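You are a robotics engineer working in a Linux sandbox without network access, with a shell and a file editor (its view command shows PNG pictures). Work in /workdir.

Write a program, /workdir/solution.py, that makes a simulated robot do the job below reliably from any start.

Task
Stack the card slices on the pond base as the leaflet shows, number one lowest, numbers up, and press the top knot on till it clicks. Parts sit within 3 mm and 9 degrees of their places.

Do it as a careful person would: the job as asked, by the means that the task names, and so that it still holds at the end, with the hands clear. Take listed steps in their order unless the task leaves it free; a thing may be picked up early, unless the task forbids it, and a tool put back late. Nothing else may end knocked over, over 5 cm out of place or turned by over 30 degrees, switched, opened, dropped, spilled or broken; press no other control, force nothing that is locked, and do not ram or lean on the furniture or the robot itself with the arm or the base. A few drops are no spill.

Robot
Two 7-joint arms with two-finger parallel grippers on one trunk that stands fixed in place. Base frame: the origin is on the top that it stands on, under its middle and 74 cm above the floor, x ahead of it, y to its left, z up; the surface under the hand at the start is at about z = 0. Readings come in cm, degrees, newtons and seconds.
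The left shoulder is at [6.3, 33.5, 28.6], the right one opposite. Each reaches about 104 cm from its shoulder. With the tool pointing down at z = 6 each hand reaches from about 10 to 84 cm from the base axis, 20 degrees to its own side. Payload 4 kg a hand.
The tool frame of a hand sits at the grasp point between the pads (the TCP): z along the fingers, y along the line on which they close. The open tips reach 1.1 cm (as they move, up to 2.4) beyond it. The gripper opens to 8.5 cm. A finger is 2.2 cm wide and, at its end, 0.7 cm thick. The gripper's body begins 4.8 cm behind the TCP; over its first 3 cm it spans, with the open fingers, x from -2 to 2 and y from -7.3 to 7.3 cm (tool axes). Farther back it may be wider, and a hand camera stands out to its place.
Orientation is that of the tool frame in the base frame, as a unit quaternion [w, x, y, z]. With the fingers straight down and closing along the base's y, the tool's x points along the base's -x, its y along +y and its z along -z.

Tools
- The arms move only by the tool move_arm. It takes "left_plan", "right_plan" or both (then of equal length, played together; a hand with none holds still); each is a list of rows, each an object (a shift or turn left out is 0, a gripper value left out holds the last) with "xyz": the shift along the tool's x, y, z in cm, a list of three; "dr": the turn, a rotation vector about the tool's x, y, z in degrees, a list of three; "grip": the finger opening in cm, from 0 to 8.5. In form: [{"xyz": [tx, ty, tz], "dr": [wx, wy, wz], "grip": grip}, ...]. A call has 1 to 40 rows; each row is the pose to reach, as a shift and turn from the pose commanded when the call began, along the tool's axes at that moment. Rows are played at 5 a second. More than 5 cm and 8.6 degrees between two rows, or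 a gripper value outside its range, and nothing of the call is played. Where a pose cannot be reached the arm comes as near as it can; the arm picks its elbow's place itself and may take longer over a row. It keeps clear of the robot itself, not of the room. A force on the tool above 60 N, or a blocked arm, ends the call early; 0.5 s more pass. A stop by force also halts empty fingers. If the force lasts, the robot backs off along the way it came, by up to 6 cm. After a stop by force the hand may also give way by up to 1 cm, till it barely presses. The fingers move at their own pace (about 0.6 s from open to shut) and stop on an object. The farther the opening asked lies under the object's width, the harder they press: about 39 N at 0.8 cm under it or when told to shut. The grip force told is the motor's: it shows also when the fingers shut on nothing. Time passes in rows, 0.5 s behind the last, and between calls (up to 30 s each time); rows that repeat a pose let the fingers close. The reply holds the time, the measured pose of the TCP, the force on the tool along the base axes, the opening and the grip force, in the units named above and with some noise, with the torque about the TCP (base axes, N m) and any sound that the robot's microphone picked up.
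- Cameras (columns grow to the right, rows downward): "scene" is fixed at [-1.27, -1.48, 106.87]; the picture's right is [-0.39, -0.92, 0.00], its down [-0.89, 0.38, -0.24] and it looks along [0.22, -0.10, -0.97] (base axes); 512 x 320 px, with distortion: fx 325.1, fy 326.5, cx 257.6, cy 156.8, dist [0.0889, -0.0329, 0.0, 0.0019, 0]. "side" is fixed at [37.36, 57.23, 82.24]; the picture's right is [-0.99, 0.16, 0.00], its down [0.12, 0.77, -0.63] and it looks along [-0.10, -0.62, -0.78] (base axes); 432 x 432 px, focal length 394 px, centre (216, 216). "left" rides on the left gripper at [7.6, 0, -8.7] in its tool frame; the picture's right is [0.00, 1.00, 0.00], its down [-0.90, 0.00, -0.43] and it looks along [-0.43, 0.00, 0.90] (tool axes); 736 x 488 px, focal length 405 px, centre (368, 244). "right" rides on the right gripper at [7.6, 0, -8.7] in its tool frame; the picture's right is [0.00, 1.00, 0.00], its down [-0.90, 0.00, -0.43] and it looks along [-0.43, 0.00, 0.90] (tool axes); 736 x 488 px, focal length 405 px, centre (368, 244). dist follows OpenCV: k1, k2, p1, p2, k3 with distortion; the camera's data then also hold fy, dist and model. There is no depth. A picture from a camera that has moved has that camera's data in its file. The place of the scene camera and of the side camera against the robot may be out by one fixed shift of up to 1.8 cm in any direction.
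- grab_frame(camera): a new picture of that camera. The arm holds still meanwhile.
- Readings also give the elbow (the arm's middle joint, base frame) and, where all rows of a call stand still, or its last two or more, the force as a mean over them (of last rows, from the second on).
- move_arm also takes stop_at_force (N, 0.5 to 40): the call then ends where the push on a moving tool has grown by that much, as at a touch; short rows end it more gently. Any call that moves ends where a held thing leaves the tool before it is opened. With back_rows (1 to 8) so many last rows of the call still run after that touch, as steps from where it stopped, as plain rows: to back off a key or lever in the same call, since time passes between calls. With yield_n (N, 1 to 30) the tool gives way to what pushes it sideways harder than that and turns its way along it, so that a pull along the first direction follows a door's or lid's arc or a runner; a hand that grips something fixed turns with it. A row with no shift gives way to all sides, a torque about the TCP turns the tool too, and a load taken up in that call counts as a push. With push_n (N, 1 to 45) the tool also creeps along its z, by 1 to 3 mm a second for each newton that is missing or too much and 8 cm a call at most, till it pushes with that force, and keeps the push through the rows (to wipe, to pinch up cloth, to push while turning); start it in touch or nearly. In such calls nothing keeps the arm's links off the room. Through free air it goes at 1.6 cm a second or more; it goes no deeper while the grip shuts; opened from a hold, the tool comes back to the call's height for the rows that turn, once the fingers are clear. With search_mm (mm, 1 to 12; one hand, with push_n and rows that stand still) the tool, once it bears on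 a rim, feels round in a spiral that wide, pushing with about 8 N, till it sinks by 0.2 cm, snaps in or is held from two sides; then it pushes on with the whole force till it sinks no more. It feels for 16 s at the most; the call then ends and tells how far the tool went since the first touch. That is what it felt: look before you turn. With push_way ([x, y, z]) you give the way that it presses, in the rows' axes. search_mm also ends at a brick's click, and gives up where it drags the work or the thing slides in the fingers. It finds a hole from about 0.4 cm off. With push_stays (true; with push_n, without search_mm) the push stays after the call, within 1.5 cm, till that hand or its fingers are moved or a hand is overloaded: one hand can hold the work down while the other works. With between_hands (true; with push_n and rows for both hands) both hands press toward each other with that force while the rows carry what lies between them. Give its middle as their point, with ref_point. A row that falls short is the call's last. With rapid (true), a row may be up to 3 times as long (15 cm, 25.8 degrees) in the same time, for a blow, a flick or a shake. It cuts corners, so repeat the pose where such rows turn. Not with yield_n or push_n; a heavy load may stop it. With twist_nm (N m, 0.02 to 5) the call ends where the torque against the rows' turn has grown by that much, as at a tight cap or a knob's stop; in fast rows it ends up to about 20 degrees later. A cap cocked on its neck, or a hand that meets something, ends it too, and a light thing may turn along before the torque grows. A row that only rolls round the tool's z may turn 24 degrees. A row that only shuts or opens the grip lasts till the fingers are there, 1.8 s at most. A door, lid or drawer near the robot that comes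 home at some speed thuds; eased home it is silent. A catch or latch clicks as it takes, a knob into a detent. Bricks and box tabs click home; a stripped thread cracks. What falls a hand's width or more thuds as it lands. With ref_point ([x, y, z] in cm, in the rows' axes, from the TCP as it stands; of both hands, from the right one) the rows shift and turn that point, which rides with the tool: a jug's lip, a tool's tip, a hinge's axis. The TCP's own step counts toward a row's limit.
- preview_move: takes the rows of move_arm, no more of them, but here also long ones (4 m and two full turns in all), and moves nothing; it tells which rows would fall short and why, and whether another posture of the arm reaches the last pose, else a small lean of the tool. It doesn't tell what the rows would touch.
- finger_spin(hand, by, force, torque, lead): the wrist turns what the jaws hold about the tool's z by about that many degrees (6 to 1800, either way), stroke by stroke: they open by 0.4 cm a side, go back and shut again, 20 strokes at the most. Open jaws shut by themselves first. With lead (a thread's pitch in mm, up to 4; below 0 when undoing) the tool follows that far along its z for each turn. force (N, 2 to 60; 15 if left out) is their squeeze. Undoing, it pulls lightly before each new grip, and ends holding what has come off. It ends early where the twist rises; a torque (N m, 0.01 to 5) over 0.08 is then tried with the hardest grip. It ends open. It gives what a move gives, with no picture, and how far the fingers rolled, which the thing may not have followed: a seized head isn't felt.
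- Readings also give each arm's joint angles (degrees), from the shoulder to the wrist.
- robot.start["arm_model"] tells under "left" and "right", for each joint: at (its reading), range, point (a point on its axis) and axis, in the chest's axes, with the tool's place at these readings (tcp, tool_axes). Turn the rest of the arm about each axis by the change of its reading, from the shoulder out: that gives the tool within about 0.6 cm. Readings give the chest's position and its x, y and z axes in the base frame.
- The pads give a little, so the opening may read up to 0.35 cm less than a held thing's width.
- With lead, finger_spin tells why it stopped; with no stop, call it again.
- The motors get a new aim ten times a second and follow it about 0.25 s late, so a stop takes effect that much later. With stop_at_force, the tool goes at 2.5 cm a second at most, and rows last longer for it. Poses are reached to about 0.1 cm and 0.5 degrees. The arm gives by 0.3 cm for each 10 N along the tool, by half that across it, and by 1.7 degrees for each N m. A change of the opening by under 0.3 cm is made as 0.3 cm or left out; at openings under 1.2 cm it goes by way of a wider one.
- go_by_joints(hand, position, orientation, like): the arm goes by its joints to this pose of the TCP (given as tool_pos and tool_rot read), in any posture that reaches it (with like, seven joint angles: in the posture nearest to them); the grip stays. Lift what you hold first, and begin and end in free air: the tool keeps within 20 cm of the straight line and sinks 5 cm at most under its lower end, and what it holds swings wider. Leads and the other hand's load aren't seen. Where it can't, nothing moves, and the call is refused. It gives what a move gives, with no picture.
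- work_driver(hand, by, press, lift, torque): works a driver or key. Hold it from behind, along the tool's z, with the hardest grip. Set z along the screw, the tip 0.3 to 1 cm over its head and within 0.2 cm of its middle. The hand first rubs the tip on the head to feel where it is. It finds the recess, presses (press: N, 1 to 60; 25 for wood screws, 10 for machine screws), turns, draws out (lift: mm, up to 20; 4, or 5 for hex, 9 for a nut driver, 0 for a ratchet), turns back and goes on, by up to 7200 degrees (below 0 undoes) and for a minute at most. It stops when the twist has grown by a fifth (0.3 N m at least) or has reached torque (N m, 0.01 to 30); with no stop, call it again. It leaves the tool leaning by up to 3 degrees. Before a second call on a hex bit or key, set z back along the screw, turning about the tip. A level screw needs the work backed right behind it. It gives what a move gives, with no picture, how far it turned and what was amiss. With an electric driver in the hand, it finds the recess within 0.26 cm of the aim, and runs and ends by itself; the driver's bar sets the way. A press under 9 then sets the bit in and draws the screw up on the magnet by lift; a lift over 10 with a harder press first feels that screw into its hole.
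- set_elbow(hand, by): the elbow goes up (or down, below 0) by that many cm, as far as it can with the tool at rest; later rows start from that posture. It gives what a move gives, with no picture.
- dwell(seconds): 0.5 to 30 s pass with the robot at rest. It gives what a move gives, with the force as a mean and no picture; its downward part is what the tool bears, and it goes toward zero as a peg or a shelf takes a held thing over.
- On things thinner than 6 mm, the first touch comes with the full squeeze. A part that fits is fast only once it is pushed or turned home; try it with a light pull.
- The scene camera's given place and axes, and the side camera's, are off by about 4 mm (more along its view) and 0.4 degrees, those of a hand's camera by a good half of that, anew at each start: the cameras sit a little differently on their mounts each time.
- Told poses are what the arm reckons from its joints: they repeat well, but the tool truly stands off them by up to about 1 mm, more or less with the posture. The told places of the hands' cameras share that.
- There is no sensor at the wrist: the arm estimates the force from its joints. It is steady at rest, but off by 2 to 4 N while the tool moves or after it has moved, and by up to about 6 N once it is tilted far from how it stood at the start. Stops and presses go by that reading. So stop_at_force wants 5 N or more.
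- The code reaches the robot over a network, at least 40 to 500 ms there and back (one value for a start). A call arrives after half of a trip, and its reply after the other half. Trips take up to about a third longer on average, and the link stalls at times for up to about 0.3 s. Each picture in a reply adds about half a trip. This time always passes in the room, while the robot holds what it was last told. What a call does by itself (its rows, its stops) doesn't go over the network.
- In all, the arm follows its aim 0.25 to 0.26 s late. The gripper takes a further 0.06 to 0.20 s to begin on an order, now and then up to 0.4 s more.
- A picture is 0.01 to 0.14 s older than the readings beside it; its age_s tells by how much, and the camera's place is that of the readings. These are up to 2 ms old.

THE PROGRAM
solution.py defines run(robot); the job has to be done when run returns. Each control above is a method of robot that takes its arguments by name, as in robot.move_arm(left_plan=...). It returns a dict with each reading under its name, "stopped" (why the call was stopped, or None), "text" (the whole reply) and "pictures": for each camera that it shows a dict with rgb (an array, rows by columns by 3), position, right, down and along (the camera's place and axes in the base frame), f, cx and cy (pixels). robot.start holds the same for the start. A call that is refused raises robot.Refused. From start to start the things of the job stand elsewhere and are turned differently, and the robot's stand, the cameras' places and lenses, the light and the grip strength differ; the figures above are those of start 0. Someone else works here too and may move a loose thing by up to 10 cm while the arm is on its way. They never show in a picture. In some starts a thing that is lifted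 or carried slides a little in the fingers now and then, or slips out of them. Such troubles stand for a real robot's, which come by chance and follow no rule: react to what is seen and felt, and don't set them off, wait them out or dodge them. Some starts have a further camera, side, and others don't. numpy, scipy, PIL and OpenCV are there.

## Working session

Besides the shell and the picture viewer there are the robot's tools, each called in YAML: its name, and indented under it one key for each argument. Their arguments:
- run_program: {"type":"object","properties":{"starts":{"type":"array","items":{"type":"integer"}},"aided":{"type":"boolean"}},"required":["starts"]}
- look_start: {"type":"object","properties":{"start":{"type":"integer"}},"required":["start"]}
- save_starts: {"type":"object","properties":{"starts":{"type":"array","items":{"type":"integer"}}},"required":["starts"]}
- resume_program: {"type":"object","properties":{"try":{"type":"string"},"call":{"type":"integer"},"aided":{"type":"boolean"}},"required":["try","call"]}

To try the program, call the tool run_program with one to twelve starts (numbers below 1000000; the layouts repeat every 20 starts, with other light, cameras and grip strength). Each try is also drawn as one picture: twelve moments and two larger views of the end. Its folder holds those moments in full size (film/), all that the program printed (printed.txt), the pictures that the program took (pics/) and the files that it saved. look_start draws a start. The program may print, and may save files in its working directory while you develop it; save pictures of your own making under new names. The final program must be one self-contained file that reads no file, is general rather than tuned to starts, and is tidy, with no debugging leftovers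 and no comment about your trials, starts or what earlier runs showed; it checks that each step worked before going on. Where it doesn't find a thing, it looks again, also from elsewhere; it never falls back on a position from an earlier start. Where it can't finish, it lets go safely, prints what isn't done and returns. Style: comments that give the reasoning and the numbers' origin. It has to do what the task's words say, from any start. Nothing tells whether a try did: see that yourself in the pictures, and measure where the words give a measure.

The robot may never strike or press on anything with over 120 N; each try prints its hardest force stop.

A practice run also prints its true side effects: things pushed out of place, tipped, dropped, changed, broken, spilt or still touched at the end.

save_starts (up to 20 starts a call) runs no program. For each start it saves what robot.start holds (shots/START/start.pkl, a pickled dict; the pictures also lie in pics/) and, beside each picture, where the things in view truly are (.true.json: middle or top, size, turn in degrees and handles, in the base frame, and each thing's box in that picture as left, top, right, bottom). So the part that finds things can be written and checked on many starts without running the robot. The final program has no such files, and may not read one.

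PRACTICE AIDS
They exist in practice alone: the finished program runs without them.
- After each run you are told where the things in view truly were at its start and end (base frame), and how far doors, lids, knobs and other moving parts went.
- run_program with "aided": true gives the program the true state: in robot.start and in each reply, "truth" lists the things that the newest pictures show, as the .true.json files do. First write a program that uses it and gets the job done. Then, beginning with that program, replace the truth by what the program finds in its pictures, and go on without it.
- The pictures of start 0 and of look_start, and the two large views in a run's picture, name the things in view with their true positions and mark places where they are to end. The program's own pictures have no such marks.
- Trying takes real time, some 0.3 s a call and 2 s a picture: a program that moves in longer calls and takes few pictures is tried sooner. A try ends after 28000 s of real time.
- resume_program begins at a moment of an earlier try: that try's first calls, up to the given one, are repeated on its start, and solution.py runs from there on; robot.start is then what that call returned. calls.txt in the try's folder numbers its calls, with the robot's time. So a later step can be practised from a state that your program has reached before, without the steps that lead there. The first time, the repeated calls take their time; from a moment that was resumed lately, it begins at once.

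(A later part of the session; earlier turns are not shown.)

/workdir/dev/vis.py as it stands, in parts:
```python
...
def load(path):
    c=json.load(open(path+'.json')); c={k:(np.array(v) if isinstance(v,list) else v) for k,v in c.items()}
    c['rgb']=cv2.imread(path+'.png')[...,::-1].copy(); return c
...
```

```bash
cd /workdir; cat parts/10_geom.py parts/20_kit.py
```

```text
import cv2
import numpy as np
from scipy.optimize import linear_sum_assignment
from scipy.spatial.transform import Rotation

# --------------------------------------------------------------------------
# Geometry. Lengths are in cm, angles in degrees, poses are 4 x 4 matrices.
# --------------------------------------------------------------------------

UP = np.array([0.0, 0.0, 1.0])


def pose(p=(0, 0, 0), rot=np.eye(3)):
    T = np.eye(4)
    T[:3, :3], T[:3, 3] = rot, p
    return T


def shift(x=0.0, y=0.0, z=0.0):
    return pose((x, y, z))


def turn(axis, degrees):
    """A turn about the x, y or z axis."""
    i, j = {"x": (1, 2), "y": (2, 0), "z": (0, 1)}[axis]
    c, s = np.cos(np.radians(degrees)), np.sin(np.radians(degrees))
    T = np.eye(4)
    T[i, i], T[i, j], T[j, i], T[j, j] = c, -s, s, c
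    return T


def rotation(vector):
    """The matrix of a rotation vector in radians."""
    return cv2.Rodrigues(np.asarray(vector, float))[0]


def rotvec(rot):
    return Rotation.from_matrix(rot).as_rotvec()


def inv(T):
    return pose(-T[:3, :3].T @ T[:3, 3], T[:3, :3].T)


def apply(T, points):
    return np.asarray(points) @ T[:3, :3].T + T[:3, 3]


def unit(v):
    return v / np.maximum(np.linalg.norm(v, axis=-1, keepdims=True), 1e-9)


def gap(A, B):
    """Distance and angle between two poses."""
    cos = (np.trace(A[:3, :3].T @ B[:3, :3]) - 1) / 2
    return np.linalg.norm(A[:3, 3] - B[:3, 3]), np.degrees(np.arccos(np.clip(cos, -1, 1)))


def tilt_of(T):
    return np.degrees(np.arccos(np.clip(T[2, 2], -1, 1)))


def yaw_of(T):
    return np.degrees(np.arctan2(T[1, 0], T[0, 0]))


def wrap(degrees):
    return (degrees + 180) % 360 - 180


def between(A, B, share):
    """The pose that far along the straight way from A to B."""
    rot = A[:3, :3] @ rotation(share * rotvec(A[:3, :3].T @ B[:3, :3]))
    return pose(A[:3, 3] + share * (B[:3, 3] - A[:3, 3]), rot)


def ring(a, b, z=0.0, x=0.0, n=48):
    """Points on a level ellipse with half axes a and b, anticlockwise."""
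    t = np.arange(n) * 2 * np.pi / n
    return np.c_[x + a * np.cos(t), b * np.sin(t), np.full(n, z)]


def rectangle(a, b, z=0.0):
    return np.array([[a, -b, z], [a, b, z], [-a, b, z], [-a, -b, z]], float)


DOWN = np.diag([-1.0, 1.0, -1.0, 1.0])  # fingers down, camera on the robot's side


def hand_pose(p, yaw, pitch=0.0):
    return pose(p) @ turn("z", yaw) @ turn("y", pitch) @ DOWN

# --------------------------------------------------------------------------
# The kit, measured in close pictures. A part's frame has its origin on the
# post's axis in the part's underside, z up and x towards the duck's tail.
# --------------------------------------------------------------------------

THICK = 1.0                          # of every slice
SQUARE, ROUND, HOLE_GAP = 0.535, 0.435, 3.6  # half side, radius, distance of the holes
# Body slices: the oval's middle and half axes, and the tail's tip (0: no tail).
BODY = {1: (2.3, 3.7, 2.0, 0), 2: (2.4, 4.7, 2.6, 0), 3: (2.6, 5.4, 2.9, 0),
        4: (2.8, 5.5, 2.8, 9.0), 5: (2.7, 5.1, 2.4, 9.6), 6: (2.4, 4.3, 1.8, 10.0)}
DISC = {7: 1.5, 8: 1.9, 9: 2.25, 10: 2.4, 11: 2.2, 12: 1.65}  # radii
TAIL_RADIUS = 0.3
BEAK, EYES, KNOT = 9, 10, 13
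SLICES = range(1, KNOT)
BEAK_SHAPE = (1.4, 1.1, 0.85, -2.55)   # half axes, height and middle of the beak's oval
KNOT_RADIUS, KNOT_SHOULDER, KNOT_TIP, KNOT_HEIGHT = 0.9, 1.4, 0.3, 2.2
# The base's frame lies in the pond's top, at the foot of the square post.
POND = (8.8, 6.4, 2.4, 3.0)          # half axes, thickness and middle
POST, POST_HEIGHT, CHAMFER = 0.5, 12.0, 0.35
PEG, PEG_TOP = 0.35, 12.9
DOWEL, DOWEL_TOP = 0.4, 5.8
BOARD = (15.5, 33.0, 0.9)            # half sides and thickness
# The leaflet's frame lies in the middle of its front foot, with x away from the reader.
LEAFLET_HALF, LEAFLET_HEIGHT, LEAFLET_LEAN, LEAFLET_DEPTH = 21.0, 26.5, 14.0, 19.3


def slice_rim(number):
    """The outline of a slice's underside."""
    if number in DISC:
        return ring(DISC[number], DISC[number])
    middle, a, b, tip = BODY[number]
    points = ring(a, b, x=middle, n=96)
    if tip:
        points = np.r_[points, ring(TAIL_RADIUS, TAIL_RADIUS, x=tip - TAIL_RADIUS, n=16)]
    return points[cv2.convexHull(points[:, :2].astype(np.float32), returnPoints=False)[:, 0]]


RIM = {number: slice_rim(number) for number in SLICES}


def knot_solid():
    return np.r_[ring(KNOT_RADIUS, KNOT_RADIUS), ring(KNOT_RADIUS, KNOT_RADIUS, KNOT_SHOULDER),
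                 ring(KNOT_TIP, KNOT_TIP, KNOT_HEIGHT)]


def beak_solid():
    a, b, height, middle = BEAK_SHAPE
    return np.r_[ring(a, b, 0, middle, 24), ring(a, b, height, middle, 24)]


def solids_of(number):
    """A part as convex solids, each given by its corners."""
    if number == KNOT:
        return [knot_solid()]
    plate = np.r_[RIM[number], RIM[number] + THICK * UP]
    return [plate, beak_solid()] if number == BEAK else [plate]


def post_solids():
    """The square post, the peg on it and the dowel; their ends are chamfered."""
    post = np.r_[rectangle(POST, POST), rectangle(POST, POST, POST_HEIGHT - CHAMFER),
                 rectangle(PEG, PEG, POST_HEIGHT)]
    peg = np.r_[ring(PEG, PEG, POST_HEIGHT, n=24), ring(PEG, PEG, PEG_TOP - 0.15, n=24),
                ring(PEG - 0.12, PEG - 0.12, PEG_TOP, n=24)]
    dowel = np.r_[ring(DOWEL, DOWEL, 0, HOLE_GAP, 24), ring(DOWEL, DOWEL, DOWEL_TOP - 0.25, HOLE_GAP, 24),
                  ring(DOWEL - 0.17, DOWEL - 0.17, DOWEL_TOP, HOLE_GAP, 24)]
    return [post, peg, dowel]


def pond_solid():
    a, b, depth, middle = POND
    return np.r_[ring(a, b, 0, middle, 96), ring(a, b, -depth, middle, 96)]


# --------------------------------------------------------------------------
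# The hand, in the tool frame: from the robot's description and from pictures
# of one hand taken by the other.
# --------------------------------------------------------------------------

PAD_HALF, PAD_LENGTH, PAD_THICK, PAD_RUBBER = 1.1, 3.75, 0.65, 0.13
FULL_OPEN = 8.5
MOUNT = pose((7.6, 0, -8.7), np.array([[0, 1, 0], [-0.9028, 0, -0.4301], [-0.4301, 0, 0.9028]]).T)


def tip_reach(opening):
    """How far the finger tips stand beyond the TCP: each finger swings on a 5.7 cm link."""
    return np.sqrt(5.7**2 - (opening / 2 - 0.4)**2) - 3.1


def block(low, high):
    """The 8 corners of a solid between two rectangles, each (x0, x1, y0, y1, z)."""
    return np.array([[r[i], r[2 + j], r[4]] for r in (low, high) for i in (0, 1) for j in (0, 1)], float)


def finger_blocks(opening):
    h, t, w = opening / 2, tip_reach(opening), PAD_HALF
    one = [block((-w, w, h, h + PAD_THICK, t), (-w, w, h, h + PAD_THICK, t - 0.6)),
           block((-w, w, h, h + 1.35, t - 0.6), (-w, w, h, h + 1.45, t - 3.6)),
           block((-1.4, 1.4, h, h + 1.6, t - 3.6), (-1.5, 1.5, h, h + 3.3, t - 4.4)),
           block((-1.5, 1.5, h, h + 3.3, t - 4.4), (-1.9, 1.9, 0.3 + 0.12 * h, 6.8 + 0.12 * h, -7.2))]
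    return one + [b * [1, -1, 1] for b in one]
```

```bash
cd /workdir; cat parts/30_view.py dev/load.py
```

```text
# --------------------------------------------------------------------------
# Seeing: known shapes are fitted to the edges in the hand cameras' pictures.
# Colours wash out under the lamps, but edges stay where they are.
# --------------------------------------------------------------------------

class View:
    """A hand camera's picture, with the camera's place corrected by the arm's calibration."""

    def __init__(self, picture, mount, opening):
        self.image = picture["rgb"].astype(np.float32)
        self.size = np.array(self.image.shape[1::-1])
        self.f = picture["f"]
        self.centre = np.array([picture["cx"], picture["cy"]]) - 0.5  # pixel 0 spans 0 to 1
        told = pose(picture["position"], np.c_[picture["right"], picture["down"], picture["along"]])
        self.tool = told @ inv(MOUNT)
        self.camera = self.tool @ mount
        self.eye = self.camera[:3, 3]
        self.opening = opening
        self.hidden = np.zeros(self.image.shape[:2], np.uint8)
        self.hide([apply(self.tool, b) for b in finger_blocks(opening)])

    def project(self, points):
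        local = (points - self.eye) @ self.camera[:3, :3]
        return self.f * local[..., :2] / np.maximum(local[..., 2:], 0.3) + self.centre

    def cast(self, pixels, height):
        """Where the pixels' rays meet a level plane."""
        pixels = np.asarray(pixels, float)
        rays = np.concatenate([(pixels - self.centre) / self.f, np.ones_like(pixels[..., :1])], -1)
        rays = rays @ self.camera[:3, :3].T
        return self.eye + rays * (height - self.eye[2]) / np.minimum(rays[..., 2:], -1e-3)

    def scale(self, point):
        """Pixels per cm at a point."""
        return self.f / max((point - self.eye) @ self.camera[:3, 2], 1.0)

    def cover(self, solids, margin=2):
        """The pixels that convex solids cover."""
        mask = np.zeros_like(self.hidden)
        for solid in solids:
            hull = cv2.convexHull(np.round(self.project(solid)).astype(np.int32))
            cv2.fillConvexPoly(mask, hull, 1)
            cv2.polylines(mask, [hull], True, 1, 2 * margin)
        return mask

    def hide(self, solids):
        self.hidden |= self.cover(solids)

    def shows(self, pixels, mask=None):
        """Which pixels lie in the picture and outside a mask (by default: the hidden ones)."""
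        index = np.round(pixels).astype(int)
        inner = np.clip(index, 3, self.size - 4)
        mask = self.hidden if mask is None else mask
        return (index == inner).all(-1) & (mask[inner[..., 1], inner[..., 0]] == 0)

    def sample(self, pixels, image=None):
        image = self.image if image is None else image
        flat = pixels.reshape(-1, pixels.shape[-2], 2).astype(np.float32)
        values = cv2.remap(image, flat, None, cv2.INTER_LINEAR, borderMode=cv2.BORDER_REPLICATE)
        return values.reshape(pixels.shape[:-1] + image.shape[2:])


class Edge:
    """Points along an edge, with its normals in the picture, from the thing outwards."""

    def __init__(self, points, normals, kind, weight=1.0):
        self.points, self.normals, self.kind, self.weight = points, normals, kind, weight

    def where(self, keep):
        return Edge(self.points[keep], self.normals[keep], self.kind, self.weight)


def along_loop(view, loop, kind, hole=False, weight=1.0, most=110):
    """Points some 3 pixels apart round a closed loop, sparing its sharp corners."""
    pixels = view.project(loop)
    steps = np.roll(pixels, -1, 0) - pixels
    lengths = np.linalg.norm(steps, axis=1) + 1e-9
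    ends = np.cumsum(lengths)
    count = int(np.clip(ends[-1] / 3, 12, most))
    at = (np.arange(count) + 0.5) * ends[-1] / count
    i = np.searchsorted(ends, at)
    rest = ends[i] - at
    points = np.roll(loop, -1, 0)[i] + (rest / lengths[i])[:, None] * (loop - np.roll(loop, -1, 0))[i]
    area = np.sum(pixels[:, 0] * steps[:, 1] - pixels[:, 1] * steps[:, 0])
    normals = (steps / lengths[:, None])[:, ::-1] * [1, -1] * np.sign(area) * (-1 if hole else 1)
    sharp = np.sum(normals * np.roll(normals, -1, 0), 1) < 0.6
    clear = ~(sharp[i] & (rest < 1.5)) & ~(sharp[i - 1] & (lengths[i] - rest < 1.5))
    return Edge(points, normals[i], kind, weight).where(clear)


def silhouette(view, solid, kind, **options):
    corners = cv2.convexHull(view.project(solid).astype(np.float32), returnPoints=False)[:, 0]
    return along_loop(view, solid[corners], kind, **options)


def outside(view, edge, solids):
    """The part of an edge that other solids don't cover."""
    keep = np.ones(len(edge.points), bool)
    pixels = view.project(edge.points)
    for solid in solids:
        hull = cv2.convexHull(view.project(solid).astype(np.float32))[:, 0]
        normals = unit((np.roll(hull, -1, 0) - hull)[:, ::-1] * [1, -1])
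        keep &= (pixels @ normals.T - np.sum(hull * normals, 1)).max(1) > 2
    return edge.where(keep)


def edge_strength(profiles, kind):
    """How much each place on the colour profiles across an edge looks like that kind of edge."""
    smooth = (profiles[:, :-2] + profiles[:, 1:-1] + profiles[:, 2:]) / 3
    inner, outer = smooth[:, :-4], smooth[:, 4:]
    step = outer - inner
    red, green, blue = step[..., 0], step[..., 1], step[..., 2]
    size = np.linalg.norm(step, axis=-1)
    if kind == "face":   # out of a slice's lit face: nothing is much redder than it
        lit = inner[..., 0] / (inner[..., 0].max(1, keepdims=True) + 1)
        return size * lit**2 * np.clip(1 - 2.5 * red / (size + 1), 0, 1)
    if kind == "warm":   # out of yellow card or bare wood
        return np.maximum(blue - red, 0)
    if kind == "orange":
        return np.maximum(green + 0.3 * blue - red, 0) * 1.5
    if kind == "cool":   # out of the blue pond, the green board or the white leaflet
        return np.maximum(red - blue, 0)
    if kind == "pond":   # out of the pond's lit top, the bluest thing there is
        return np.maximum(-blue, 0)
    if kind == "dark":
        return np.maximum(red + green + blue, 0) / 2
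    if kind == "light":
        return np.maximum(-red - green - blue, 0) / 2
    return size


def find_edge(view, edge, reach):
    """Look along the normals, up to reach pixels. Gives the offsets and how clear each is."""
    half = int(np.ceil(2 * reach)) + 4
    offsets = np.arange(-half, half + 1) / 2
    pixels = view.project(edge.points)[:, None] + edge.normals[:, None] * offsets[:, None]
    side = edge.normals[:, None, ::-1] * [0.7, -0.7]
    strength = edge_strength((view.sample(pixels + side) + view.sample(pixels - side)) / 2, edge.kind)
    offsets = offsets[3:-3]
    before, middle, after = strength[:, :-2], strength[:, 1:-1], strength[:, 2:]
    peaks = np.where((middle >= before) & (middle > after), middle, 0)
    best = np.argmax(np.sqrt(peaks) * np.exp(-0.5 * (offsets[1:-1] / reach)**2), 1)
    before, peak, after = (a[np.arange(len(best)), best] for a in (before, peaks, after))
    fine = (before - after) / np.minimum(2 * (before + after - 2 * peak), -1e-6)
    # Grain alone makes steps of up to 6 grey levels; from 25 on an edge is beyond doubt.
    return offsets[1:-1][best] + np.clip(fine, -0.5, 0.5) / 2, np.clip((peak - 6) / 19, 0, 1)


class Fit:
    """A fitted pose. Score: the share of the edges in view that were found in their place."""

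    def __init__(self, T, score, seen):
        self.pose, self.score, self.seen = T, score, seen


def fit(edges_of, T, views, spread, reach=0.4, rounds=6, expected=None, pivot=(0, 0, 0)):
    """Move the pose T until the edges that edges_of(view, T) gives lie on those in the views.

    spread: how far the pose may be from the expected one, as three shifts (cm) and three
    turns (degrees) along and about the base axes, or those of a matrix given with them.
    reach: how far (cm) the first round looks. The last ones look 2 pixels far.
    """
    expected = T if expected is None else expected
    spread, axes = spread if len(spread) == 2 else (spread, np.eye(3))
    prior = np.kron(np.eye(2), axes.T) / np.r_[spread[:3], np.radians(spread[3:])][:, None]
    for stage in range(rounds + 1):
        centre = apply(T, pivot)
        off = np.r_[apply(expected, pivot) - centre, rotvec(expected[:3, :3] @ T[:3, :3].T)]
        normal, right = prior.T @ prior, prior.T @ prior @ off
        scores, seen = [], []
        for view in views:
            first = max(reach * view.scale(centre), 2.0)
            pixels = first * (2 / first)**min(1, stage / max(rounds - 1, 1))
            found = shown = total = 1e-6
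            for edge in edges_of(view, T):
                total += edge.weight * len(edge.points)
                edge = edge.where(view.shows(view.project(edge.points)))
                if not len(edge.points):
                    continue
                offset, clear = find_edge(view, edge, pixels)
                shown += edge.weight * len(offset)
                found += edge.weight * np.sum(clear / (1 + (offset / 0.9)**4))
                local = (edge.points - view.eye) @ view.camera[:3, :3]
                slope = np.c_[edge.normals, -np.sum(edge.normals * local[:, :2], 1) / local[:, 2]]
                slope = (slope * view.f / local[:, 2:]) @ view.camera[:3, :3].T
                rows = np.c_[slope, np.cross(edge.points - centre, slope)]
                # Far offsets count less (Cauchy). Neighbours share their errors, hence the 1 / 4.
                weight = edge.weight * clear / (1 + (offset / (0.35 * pixels))**2) / (0.35 * pixels)**2 / 4
                normal = normal + rows.T @ (rows * weight[:, None])
                right = right + rows.T @ (weight * offset)
            scores.append(found / shown)
            seen.append(shown / total)
        if stage < rounds:
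            step = np.linalg.solve(normal, right)
            T = pose(centre + step[:3], rotation(step[3:])) @ pose(-centre) @ T
    return Fit(T, np.array(scores), np.array(seen))


def slice_edges(number):
    """The edges of a slice: its face's rim and holes, and the foot of the wall where that shows."""
    rim = RIM[number]
    holes = [rectangle(SQUARE, SQUARE, THICK)]
    if number in BODY:
        holes.append(ring(ROUND, ROUND, THICK, HOLE_GAP, 24))

    def edges_of(view, T):
        face = apply(T, rim + THICK * UP)
        foot = outside(view, along_loop(view, apply(T, rim), "warm", weight=0.3), [face])
        if number == BEAK:
            foot = outside(view, foot, [apply(T, beak_solid())])
        return [along_loop(view, face, "face"), foot] + [
            along_loop(view, apply(T, hole), "face", hole=True, weight=1.5) for hole in holes]
    return edges_of


def knot_edges(view, T):
    return [silhouette(view, apply(T, knot_solid()), "orange")]


def base_edges(stack):
    """The edges of the base that show, with the first so many slices on it."""
    def edges_of(view, T):
        post, peg, dowel = (apply(T, s) for s in post_solids())
        pile = [apply(T @ shift(z=(n - 1) * THICK), s) for n in range(1, stack + 1) for s in solids_of(n)]
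        level = apply(T, UP * stack * THICK)[2] + 0.5
        a, b, _, middle = POND
        pond = along_loop(view, apply(T, ring(a, b, 0, middle, 96)), "pond", most=160)
        edges = [outside(view, pond, [post, peg, dowel] + pile)]
        tip = silhouette(view, peg, "any", weight=1.5)
        edges.append(outside(view, tip, [post]))
        for solid, others in ((post, [peg]), (dowel, [post, peg])):
            edge = outside(view, silhouette(view, solid, "any", most=160), others)
            edges.append(edge.where(edge.points[:, 2] > level))
        if stack:
            top = T @ shift(z=(stack - 1) * THICK)
            edges.append(outside(view, slice_edges(stack)(view, top)[0], [post, peg]))
        return edges
    return edges_of


def finger_edges(view, T):
    """The edges of both pads that the hand's own camera sees."""
    h, t, w = view.opening / 2, tip_reach(view.opening), PAD_HALF
    root, metal, back = t - PAD_LENGTH, h + PAD_RUBBER, h + PAD_THICK
    # From, to, a direction out of the first-named side, and what that side is.
    lines = [((-w, h, root + 0.2), (-w, h, t - 0.5), (-1, 0, 0), "dark", 20),
             ((0.6, h, t), (-0.6, h, t), (0, 0, 1), "dark", 10),
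             ((w - 0.25, h, t), (w - 0.25, back - 0.15, t), (0, 0, 1), "dark", 6),
             ((w, metal, root + 0.2), (w, metal, t - 0.5), (0, -1, 0), "light", 20),
             ((w, back, root + 0.2), (w, back, t - 1.2), (0, 1, 0), "light", 16),
             ((w, metal + 0.1, root), (w, back - 0.1, root), (0, 0, -1), "light", 6)]
    edges = []
    for mirror in ([1, 1, 1], [1, -1, 1]):
        for start, end, out, kind, count in lines:
            points = np.linspace(start, end, count)
            pixels, beyond = (view.project(apply(T, p * mirror)) for p in (points, points + 0.01 * np.array(out)))
            normal = unit((pixels[-1] - pixels[0])[::-1] * [1, -1])
            normal = normal * np.sign(normal @ (beyond[0] - pixels[0]))
            edges.append(Edge(apply(T, points * mirror), np.tile(normal, (count, 1)), kind))
    return edges
import glob,pickle,sys,json,time
for _f in sorted(glob.glob('/workdir/parts/*.py')): exec(compile(open(_f).read(),_f,'exec'))
np.set_printoptions(precision=3,suppress=True,linewidth=200)
sys.path.insert(0,'/workdir/dev')
from vis import hcat,vcat,rect
NUM={(7.4,4.0):1,(9.4,5.2):2,(10.8,5.8):3,(11.8,5.6):4,(12.0,4.8):5,(11.9,3.6):6,(3.0,3.0):7,(3.8,3.8):8,(6.2,4.5):9,(4.8,4.8):10,(4.4,4.4):11,(3.3,3.3):12,(1.8,1.8):13,(42.0,19.3):'L',(66.0,31.0):'B',(17.6,12.8):'P'}
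def truth_of(lst): return {NUM[tuple(t['size'][:2])]:t for t in lst}
def true_pose(k,t):
    T=pose(t['centre'])@turn('z',t['yaw'])
    if k=='P': return T@shift(-POND[3],0,-7.65+POND[2]-0.05)
    if k==13: return T
    xs=np.concatenate(solids_of(k))[:,0]
    return T@shift(-(xs.min()+xs.max())/2,0,-.5)
def pictures(run):
    st,log=pickle.load(open(run+'/log.pkl','rb')); last=st; out=[]
    for n,k,rep in log:
        if n=='grab_frame':
            h=k['camera']
            if h in('left','right'): out.append((h,rep['pictures'][h],last[h+'_opening'],truth_of(rep.get('truth',[]))))
        elif 'left_opening' in rep: last=rep
    return st,out
def draw(view,edges,box=None,z=2,reach=None,pad=15):
    P=np.concatenate([view.project(e.points) for e in edges])
    lo=np.clip(P.min(0)-pad,0,view.size-20).astype(int); hi=np.clip(P.max(0)+pad,lo+20,view.size).astype(int)
    if box: lo,hi=np.array(box[:2]),np.array(box[2:])
    if z is None: z=240/max(hi-lo)
    im=cv2.resize(view.image[lo[1]:hi[1],lo[0]:hi[0],::-1].astype(np.uint8),None,fx=z,fy=z,interpolation=cv2.INTER_CUBIC)
    for e in edges:
        e=e.where(view.shows(view.project(e.points)))
        if not len(e.points): continue
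        o,c=find_edge(view,e,2.0)
        for p,oo,cc in zip(view.project(e.points),o,c):
            q=((p-lo+.5)*z-.5)*16
            cv2.circle(im,(int(q[0]),int(q[1])),14,(255,0,0) if abs(oo)<.9 and cc>.5 else (255,0,255),-1,cv2.LINE_AA,4)
    return im
```

```bash
cd /workdir; cat dev/arm0.py solution.py; cat tmp/cal.py; ls runs tmp dev
```

```text
exec(open('/workdir/parts/10_geom.py').read())
import pickle
UPPER_ARM, FOREARM, WRIST = 42.08, 31.43, 30.95
MOUNT=pose((7.6,0,-8.7),np.array([[0,1,0],[-0.9028,0,-0.4301],[-0.4301,0,0.9028]]).T)
def zyz(M):
    b = np.arccos(np.clip(M[2, 2], -1, 1))
    if b < 1e-4:
        return np.degrees([0.0, b, np.arctan2(M[1, 0], M[0, 0])])
    return np.degrees([np.arctan2(M[1, 2], M[0, 2]), b, np.arctan2(M[2, 1], -M[2, 0])])
class Arm:
    def __init__(self, robot, side):
        self.robot, self.side = robot, side
        model = robot.start["arm_model"][side]
        self.limits = np.array(model["range"])
        s = 1 if side == "left" else -1
        self.signs = np.array([-s, 1, s, 1, s, 1, s])
        self.shoulder = np.array(robot.start["chest position"]) + [*model["point"][0][:2], 0]
        self.note(robot.start); self.aim=self.at
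    def note(self, reply):
        w, x, y, z = reply[self.side + "_tool_rot"]
        self.at = pose(reply[self.side + "_tool_pos"], Rotation.from_quat([x, y, z, w]).as_matrix())
        self.joints = np.array(reply[self.side + "_joint angles"])
        self.opening = reply[self.side + "_opening"]
    def ik(self,T):
        d = T[:3, 3] - WRIST * T[:3, 2] - self.shoulder
        D = np.linalg.norm(d)
        c = (D * D - UPPER_ARM**2 - FOREARM**2) / (2 * UPPER_ARM * FOREARM)
        if abs(c) >= 1: return None
        bend = np.arccos(c)
        lean = np.arccos(d[2] / D) - np.arctan2(FOREARM * np.sin(bend), UPPER_ARM + FOREARM * c)
        az, lean, bend = np.degrees([np.arctan2(d[1], d[0]), lean, bend])
        rest = inv(turn("z", az) @ turn("y", lean + bend)) @ T @ turn("z", 180)
        q = np.r_[az, lean, 0, bend, zyz(rest)] * self.signs
        ok = (q > self.limits[:, 0] + 3).all() and (q < self.limits[:, 1] - 3).all()
        return q if ok else None
    def fk(self,q):
        a = q * self.signs
        elbow = pose(self.shoulder) @ turn("z", a[0]) @ turn("y", a[1]) @ turn("z", a[2]) @ shift(z=UPPER_ARM)
        wrist = elbow @ turn("y", a[3]) @ shift(z=FOREARM)
        return wrist @ turn("z", a[4]) @ turn("y", a[5]) @ turn("z", a[6] + 180) @ shift(z=WRIST)
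    def rows(self,poses,grip=None):
        rows=[]
        for T in poses:
            D=inv(self.aim)@T
            rows.append({'xyz':D[:3,3].tolist(),'dr':np.degrees(rotvec(D[:3,:3])).tolist()})
        if grip is not None: rows[0]['grip']=grip
        return rows
    def play(self,poses,grip=None,**kw):
        while poses:
            n=1
            while n<min(40,len(poses)) and gap(self.aim,poses[n])[1]<165: n+=1
            rep=self.robot.move_arm(**{self.side+'_plan':self.rows(poses[:n],grip)},**kw)
            self.note(rep); self.aim=poses[n-1]; poses=poses[n:]
            e=gap(self.at,self.aim)
            print(self.side,n,self.aim[:3,3].round(1),np.round(e,2),self.joints,rep['stopped'],rep['time_s'])
            if rep['stopped'] or e[0]>.5: self.aim=self.at; print(rep['text'][:200]); break
        return rep
    def line(self,goal,step=4.5,**kw):
        d,a=gap(self.aim,goal); n=int(max(1,np.ceil(d/step),np.ceil(a/8.2)))
        return self.play([between(self.aim,goal,(i+1)/n) for i in range(n)],**kw)
    def route(self,goal):
        q0,q1=self.ik(self.aim),self.ik(goal)
        dense=[]
        for s in np.linspace(0,1,121):
            T=self.fk(q0+s*(q1-q0)); T[2,3]=max(T[2,3],self.aim[2,3]+s*(goal[2,3]-self.aim[2,3])); dense.append(T)
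        out=[];last=self.aim
        for i in range(1,len(dense)):
            d,a=gap(last,dense[i])
            if d>4.7 or a>8.3: last=dense[i-1]; out.append(last)
        return out+[goal]
    def travel(self,goal,**kw): return self.play(self.route(goal),**kw)
    def jump(self,goal):
        x,y,z,w=Rotation.from_matrix(goal[:3,:3]).as_quat()
        rep=self.robot.go_by_joints(hand=self.side,position=goal[:3,3].tolist(),orientation=[w,x,y,z],like=self.ik(goal).tolist())
        self.note(rep);self.aim=goal; print('jump',self.joints,rep['time_s'])
    def look(self): return self.robot.grab_frame(camera=self.side)
class Rec:
    def __init__(s,robot): s.r=robot;s.log=[];s.start=robot.start;s.Refused=robot.Refused
    def __getattr__(s,n):
        f=getattr(s.r,n)
        def g(**k):
            rep=f(**k); s.log.append((n,k,rep)); return rep
        return g
    def save(s): pickle.dump((s.start,s.log),open('log.pkl','wb'))
NUM={(7.4,4.0):1,(9.4,5.2):2,(10.8,5.8):3,(11.8,5.6):4,(12.0,4.8):5,(11.9,3.6):6,(3.0,3.0):7,(3.8,3.8):8,(6.2,4.5):9,(4.8,4.8):10,(4.4,4.4):11,(3.3,3.3):12,(1.8,1.8):13,(42.0,19.3):'L',(66.0,31.0):'B',(17.6,12.8):'P'}
import sys; sys.path.insert(0,'/workdir/dev')
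from arm0 import *
def run(robot):
    sys.stdout=open("log.txt","w",buffering=1)
    robot=Rec(robot)
    try: main(robot)
    finally: robot.save()
def aimat(t,dist,yaw,pitch=0):
    T=hand_pose((0,0,0),yaw,pitch); return pose(np.array(t)-apply(T@MOUNT,[0,-0.1*dist,dist]))@T
def main(robot):
    T={NUM[tuple(th['size'][:2])]:th for th in robot.start['truth']}
    L=Arm(robot,'left');R=Arm(robot,'right')
    park={L:hand_pose((32,40,34),90,8),R:hand_pose((32,-36,34),-90,8)}
    for A in (L,R):
        A.line(shift(z=max(0,34-A.aim[2,3]))@A.aim)
        q=A.ik(A.aim)
        if q is None or np.abs(q-A.joints).max()>25:
            A.jump(A.aim if q is not None else hand_pose(A.aim[:3,3],20 if A is L else -20))
        A.travel(park[A]); A.look()
    L.travel(hand_pose((32,12,34),90,8)); L.look(); L.travel(park[L])
    R.travel(hand_pose((32,-10,34),-90,8)); R.look()
    R.travel(park[R])
    P=np.array(T['P']['centre']); rng=np.random.default_rng(int(robot.start['left_tool_pos'][0]*100))
    for A,ks in ((L,[1,6,4,8,11,9,13]),(R,[2,3,5,7,12,10])):
        for k in ks:
            if k not in T: continue
            c=np.array(T[k]['centre']); best=[]
            for yaw in range(-180,180,30):
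                for pitch in (0,15,30):
                    G=aimat(c,17,yaw,pitch); q=A.ik(G)
                    if q is None or A.ik(shift(z=14)@G) is None or np.linalg.norm(G[:2,3]-P[:2]-[0,3])<13 or q[3]>141 or abs(q[6])>160: continue
                    if (G@MOUNT)[0,3]>P[0]+21 or G[0,3]>P[0]+22: continue
                    if k==13 and abs(yaw)>40: continue
                    best.append((pitch+abs(q[6]-A.joints[6])*.1+rng.random()*10,yaw,pitch))
            if not best: continue
            _,yaw,pitch=min(best); G=aimat(c,17,yaw,pitch)
            A.travel(shift(z=14)@G)
            if k in (13,7,9,10,11,12) : A.look()
            A.line(G); A.look(); A.line(shift(z=14)@G)
        A.travel(hand_pose(P+[0,0,12],-90 if A is R else 90,0) ,grip=5); A.look()
        A.line(shift(x=4,y=2)@A.aim); A.look()
        A.travel(park[A],grip=8.5)
exec(open('/workdir/dev/load.py').read())
import scipy.optimize as so
# world-based hand-eye + shapes from run 003
st,pics=pictures('runs/003_start0'); TT=truth_of(st['truth'])
pics=pics[2:-18]
mount={'left':MOUNT.copy(),'right':MOUNT.copy()}
def d6(v): return pose(v[:3],rotation(np.radians(v[3:])))
poses={k:true_pose(k,TT[k]) for k in range(1,13)}
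for it in range(3):
  obs=[]
  for h,p,op,_ in pics:
    v=View(p,mount[h],op)
    for k in range(1,13):
        T=poses[k]
        if not v.shows(v.project(T[:3,3][None]))[0] or np.linalg.norm(T[:3,3]-v.eye)>30: continue
        f=fit(slice_edges(k),T,[v],(.5,.5,.2,1,1,3),reach=.5)
        if f.score[0]<.6 or f.seen[0]<.8: continue
        for j,e in enumerate(slice_edges(k)(v,f.pose)):
            e=e.where(v.shows(v.project(e.points)))
            if j==1 or not len(e.points): continue
            o,c=find_edge(v,e,2); g=c>.8
            obs.append((h,p,v,k,j,apply(inv(f.pose),e.points[g]),e.normals[g],(v.project(e.points)+o[:,None]*e.normals)[g]))
  def res(x):
    m={'left':mount['left']@d6(x[:6]),'right':mount['right']@d6(x[6:12])}; r=[]
    for h,p,v,k,j,X,n,uv in obs:
        v.camera=v.tool@m[h]; v.eye=v.camera[:3,3]
        y=x[12+3*(k-1):12+3*k]
        r.append(np.sum((v.project(apply(poses[k]@d6([y[0],y[1],0,0,0,y[2]]),X))-uv)*n,1))
    return np.concatenate(r)
  s=so.least_squares(res,np.zeros(48),loss='soft_l1',f_scale=.5); x=s.x
  mount={'left':mount['left']@d6(x[:6]),'right':mount['right']@d6(x[6:12])}
  for k in poses: y=x[12+3*(k-1):12+3*k]; poses[k]=poses[k]@d6([y[0],y[1],0,0,0,y[2]])
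  print(len(obs),np.median(np.abs(s.fun)))
for h in mount: print(h,mount[h][:3,3]-MOUNT[:3,3],np.degrees(rotvec(mount[h][:3,:3]@MOUNT[:3,:3].T)))
for k in poses: print(k,(poses[k]-true_pose(k,TT[k]))[:3,3],round(wrap(yaw_of(poses[k])-TT[k]['yaw']),2))
pickle.dump((mount,poses),open('tmp/cal0.pkl','wb'))
dev:
__pycache__
arm0.py
lib.py
load.py
vis.py

runs:
002_start0
003_start0
004_start23
004_start29
005_start25
005_start26
005_start27
005_start30
005_start33
005_start35

tmp:
T.pkl
a.py
cal.py
cal0.pkl
m.png
m2.png
m3.png
mont.py
ov.py
ov0.png
ov1.png
tab.py
```

```bash
cd /workdir; cat tmp/mont.py; ls runs/003_start0/pics | grep png | tr '\n' ' '; cat dev/vis.py; python3 -c "
import json;print(json.dumps(json.load(open('shots/0/pics/000_scene.true.json')))[:1500])"
```

```text
import sys,cv2,numpy as np
out=sys.argv[1]; cols=int(sys.argv[2]); rot=sys.argv[3]=='r'
ims=[cv2.imread(f) for f in sys.argv[4:]]
if rot: ims=[i[::-1,::-1].copy() for i in ims]
H=max(i.shape[0] for i in ims);W=max(i.shape[1] for i in ims)
rows=(len(ims)+cols-1)//cols
big=np.zeros((H*rows,W*cols,3),np.uint8)
for j,im in enumerate(ims):
    cv2.putText(im,sys.argv[4+j].split('/')[-1],(5,15),0,0.5,(255,0,255),1)
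    big[(j//cols)*H:(j//cols)*H+im.shape[0],(j%cols)*W:(j%cols)*W+im.shape[1]]=im
cv2.imwrite(out,big)
000_left.png 000_right.png 000_scene.png 000_side.png 004_scene.png 005_left.png 006_right.png 010_left.png 015_left.png 020_left.png 025_left.png 030_left.png 035_left.png 040_left.png 045_left.png 050_left.png 055_left.png 060_left.png 065_left.png 077_right.png 084_left.png 089_left.png 094_left.png 099_left.png 104_left.png 108_left.png 116_right.png 120_right.png 125_right.png 130_right.png 135_right.png 139_right.png 144_right.png 148_right.png 153_right.png 157_right.png 162_right.png 167_right.png 174_left.png 176_left.png 178_left.png 180_left.png 182_left.png 183_right.png 185_left.png 186_right.png 188_left.png 189_right.png 191_left.png 192_right.png 194_left.png 195_right.png 197_left.png 198_right.png 200_left.png 201_right.png import numpy as np, cv2, json, pickle
def load(path):
    c=json.load(open(path+'.json')); c={k:(np.array(v) if isinstance(v,list) else v) for k,v in c.items()}
    c['rgb']=cv2.imread(path+'.png')[...,::-1].copy(); return c
def proj(c,X):
    d=np.asarray(X,float)-c['position']; z=d@c['along']; x=d@c['right']/z; y=d@c['down']/z
    if 'dist' in c:
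        k1,k2,p1,p2,k3=c['dist']; r=x*x+y*y; g=1+k1*r+k2*r*r+k3*r**3
        x,y=x*g+2*p1*x*y+p2*(r+2*x*x),y*g+p1*(r+2*y*y)+2*p2*x*y
    return np.stack([c['f']*x+c['cx'],c.get('fy',c['f'])*y+c['cy']],-1)
def rect(c,o,ex,ey,xr,yr,s,grid=1,gain=1,off=0.5):
    xs=np.arange(xr[0],xr[1],1/s); ys=np.arange(yr[1],yr[0],-1/s)
    X=np.array(o)+xs[None,:,None]*np.array(ex)+ys[:,None,None]*np.array(ey)
    uv=(proj(c,X)-off).astype(np.float32)
    im=cv2.remap(c['rgb'],uv[...,0],uv[...,1],cv2.INTER_CUBIC)
    im=np.clip(255*(im/255.)**(1/gain),0,255).astype(np.uint8)[...,::-1].copy()
    if grid:
        ov=im.copy()
        for x in np.arange(np.ceil(xr[0]/grid),xr[1]/grid)*grid:
            u=int(round((x-xr[0])*s)); cv2.line(ov,(u,0),(u,im.shape[0]),(255,0,255),1); cv2.putText(im,'%g'%round(x,2),(u+1,10),0,0.35,(0,0,255),1)
        for y in np.arange(np.ceil(yr[0]/grid),yr[1]/grid)*grid:
            v=int(round((yr[1]-y)*s)); cv2.line(ov,(0,v),(im.shape[1],v),(255,0,255),1); cv2.putText(im,'%g'%round(y,2),(1,v-1),0,0.35,(0,0,255),1)
        im=cv2.addWeighted(im,0.7,ov,0.3,0)
    return im
def hcat(ims):
    H=max(i.shape[0] for i in ims); return np.hstack([np.pad(i,((0,H-i.shape[0]),(0,4),(0,0))) for i in ims])
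def vcat(ims):
    W=max(i.shape[1] for i in ims); return np.vstack([np.pad(i,((0,4),(0,W-i.shape[1]),(0,0))) for i in ims])
{"time_s": 0.0, "things": [{"name": "body slice", "centre": [17.4, 10.0, 1.4], "size": [7.4, 4.0, 1.0], "yaw": -90.0, "tilt": 0, "foot_top_z": [0.9, 1.9], "box": [190, 188, 212, 204]}, {"name": "body slice", "centre": [36.9, -22.5, 1.4], "size": [9.4, 5.2, 1.0], "yaw": -90.0, "tilt": 0, "foot_top_z": [0.9, 1.9], "box": [256, 99, 282, 117]}, {"name": "body slice", "centre": [17.4, -22.5, 1.4], "size": [10.8, 5.8, 1.0], "yaw": -90.0, "tilt": 0, "foot_top_z": [0.9, 1.9], "box": [277, 148, 307, 168]}, {"name": "body slice", "centre": [38.3, 4.5, 1.4], "size": [11.8, 5.6, 1.0], "yaw": -161.0, "tilt": 0, "foot_top_z": [0.9, 1.9], "box": [182, 119, 206, 146]}, {"name": "body slice", "centre": [27.4, -22.5, 1.4], "size": [12.0, 4.8, 1.0], "yaw": -90.0, "tilt": 0, "foot_top_z": [0.9, 1.9], "box": [264, 124, 296, 142]}, {"name": "body slice", "centre": [27.4, 10.0, 1.4], "size": [11.9, 3.6, 1.0], "yaw": -90.0, "tilt": 0, "foot_top_z": [0.9, 1.9], "box": [173, 160, 208, 177]}, {"name": "neck slice", "centre": [25.4, -43.9, 0.5], "size": [3.0, 3.0, 1.0], "yaw": 28.0, "tilt": 0, "foot_top_z": [0.0, 1.0], "box": [334, 110, 344, 120]}, {"name": "head slice", "centre": [18.1, 32.5, 0.5], "size": [3.8, 3.8, 1.0], "yaw": 57.0, "tilt": 0, "foot_top_z": [0.0, 1.0], "box": [127, 216, 140, 229]}, {"name": "beak slice", "centre": [38.5, 32.3, 0.5], "size": [6.2, 4.5, 1.0], "yaw": -65.0, "tilt": 0, "foot_top_z": [0.0, 1.0], "box": [107, 155, 126, 172]}, {"name": "eye slice", "centre": [20.4, -34.5, 
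```

View /workdir/start0/pics/000_side.png

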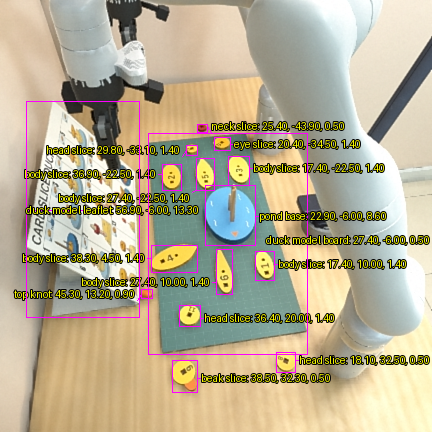

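```bash
cd /workdir; P=runs/003_start0/pics; python3 tmp/mont.py tmp/m.png 2 n $P/010_left.png $P/020_left.png $P/104_left.png $P/065_left.png
```

```text
(no output)
```

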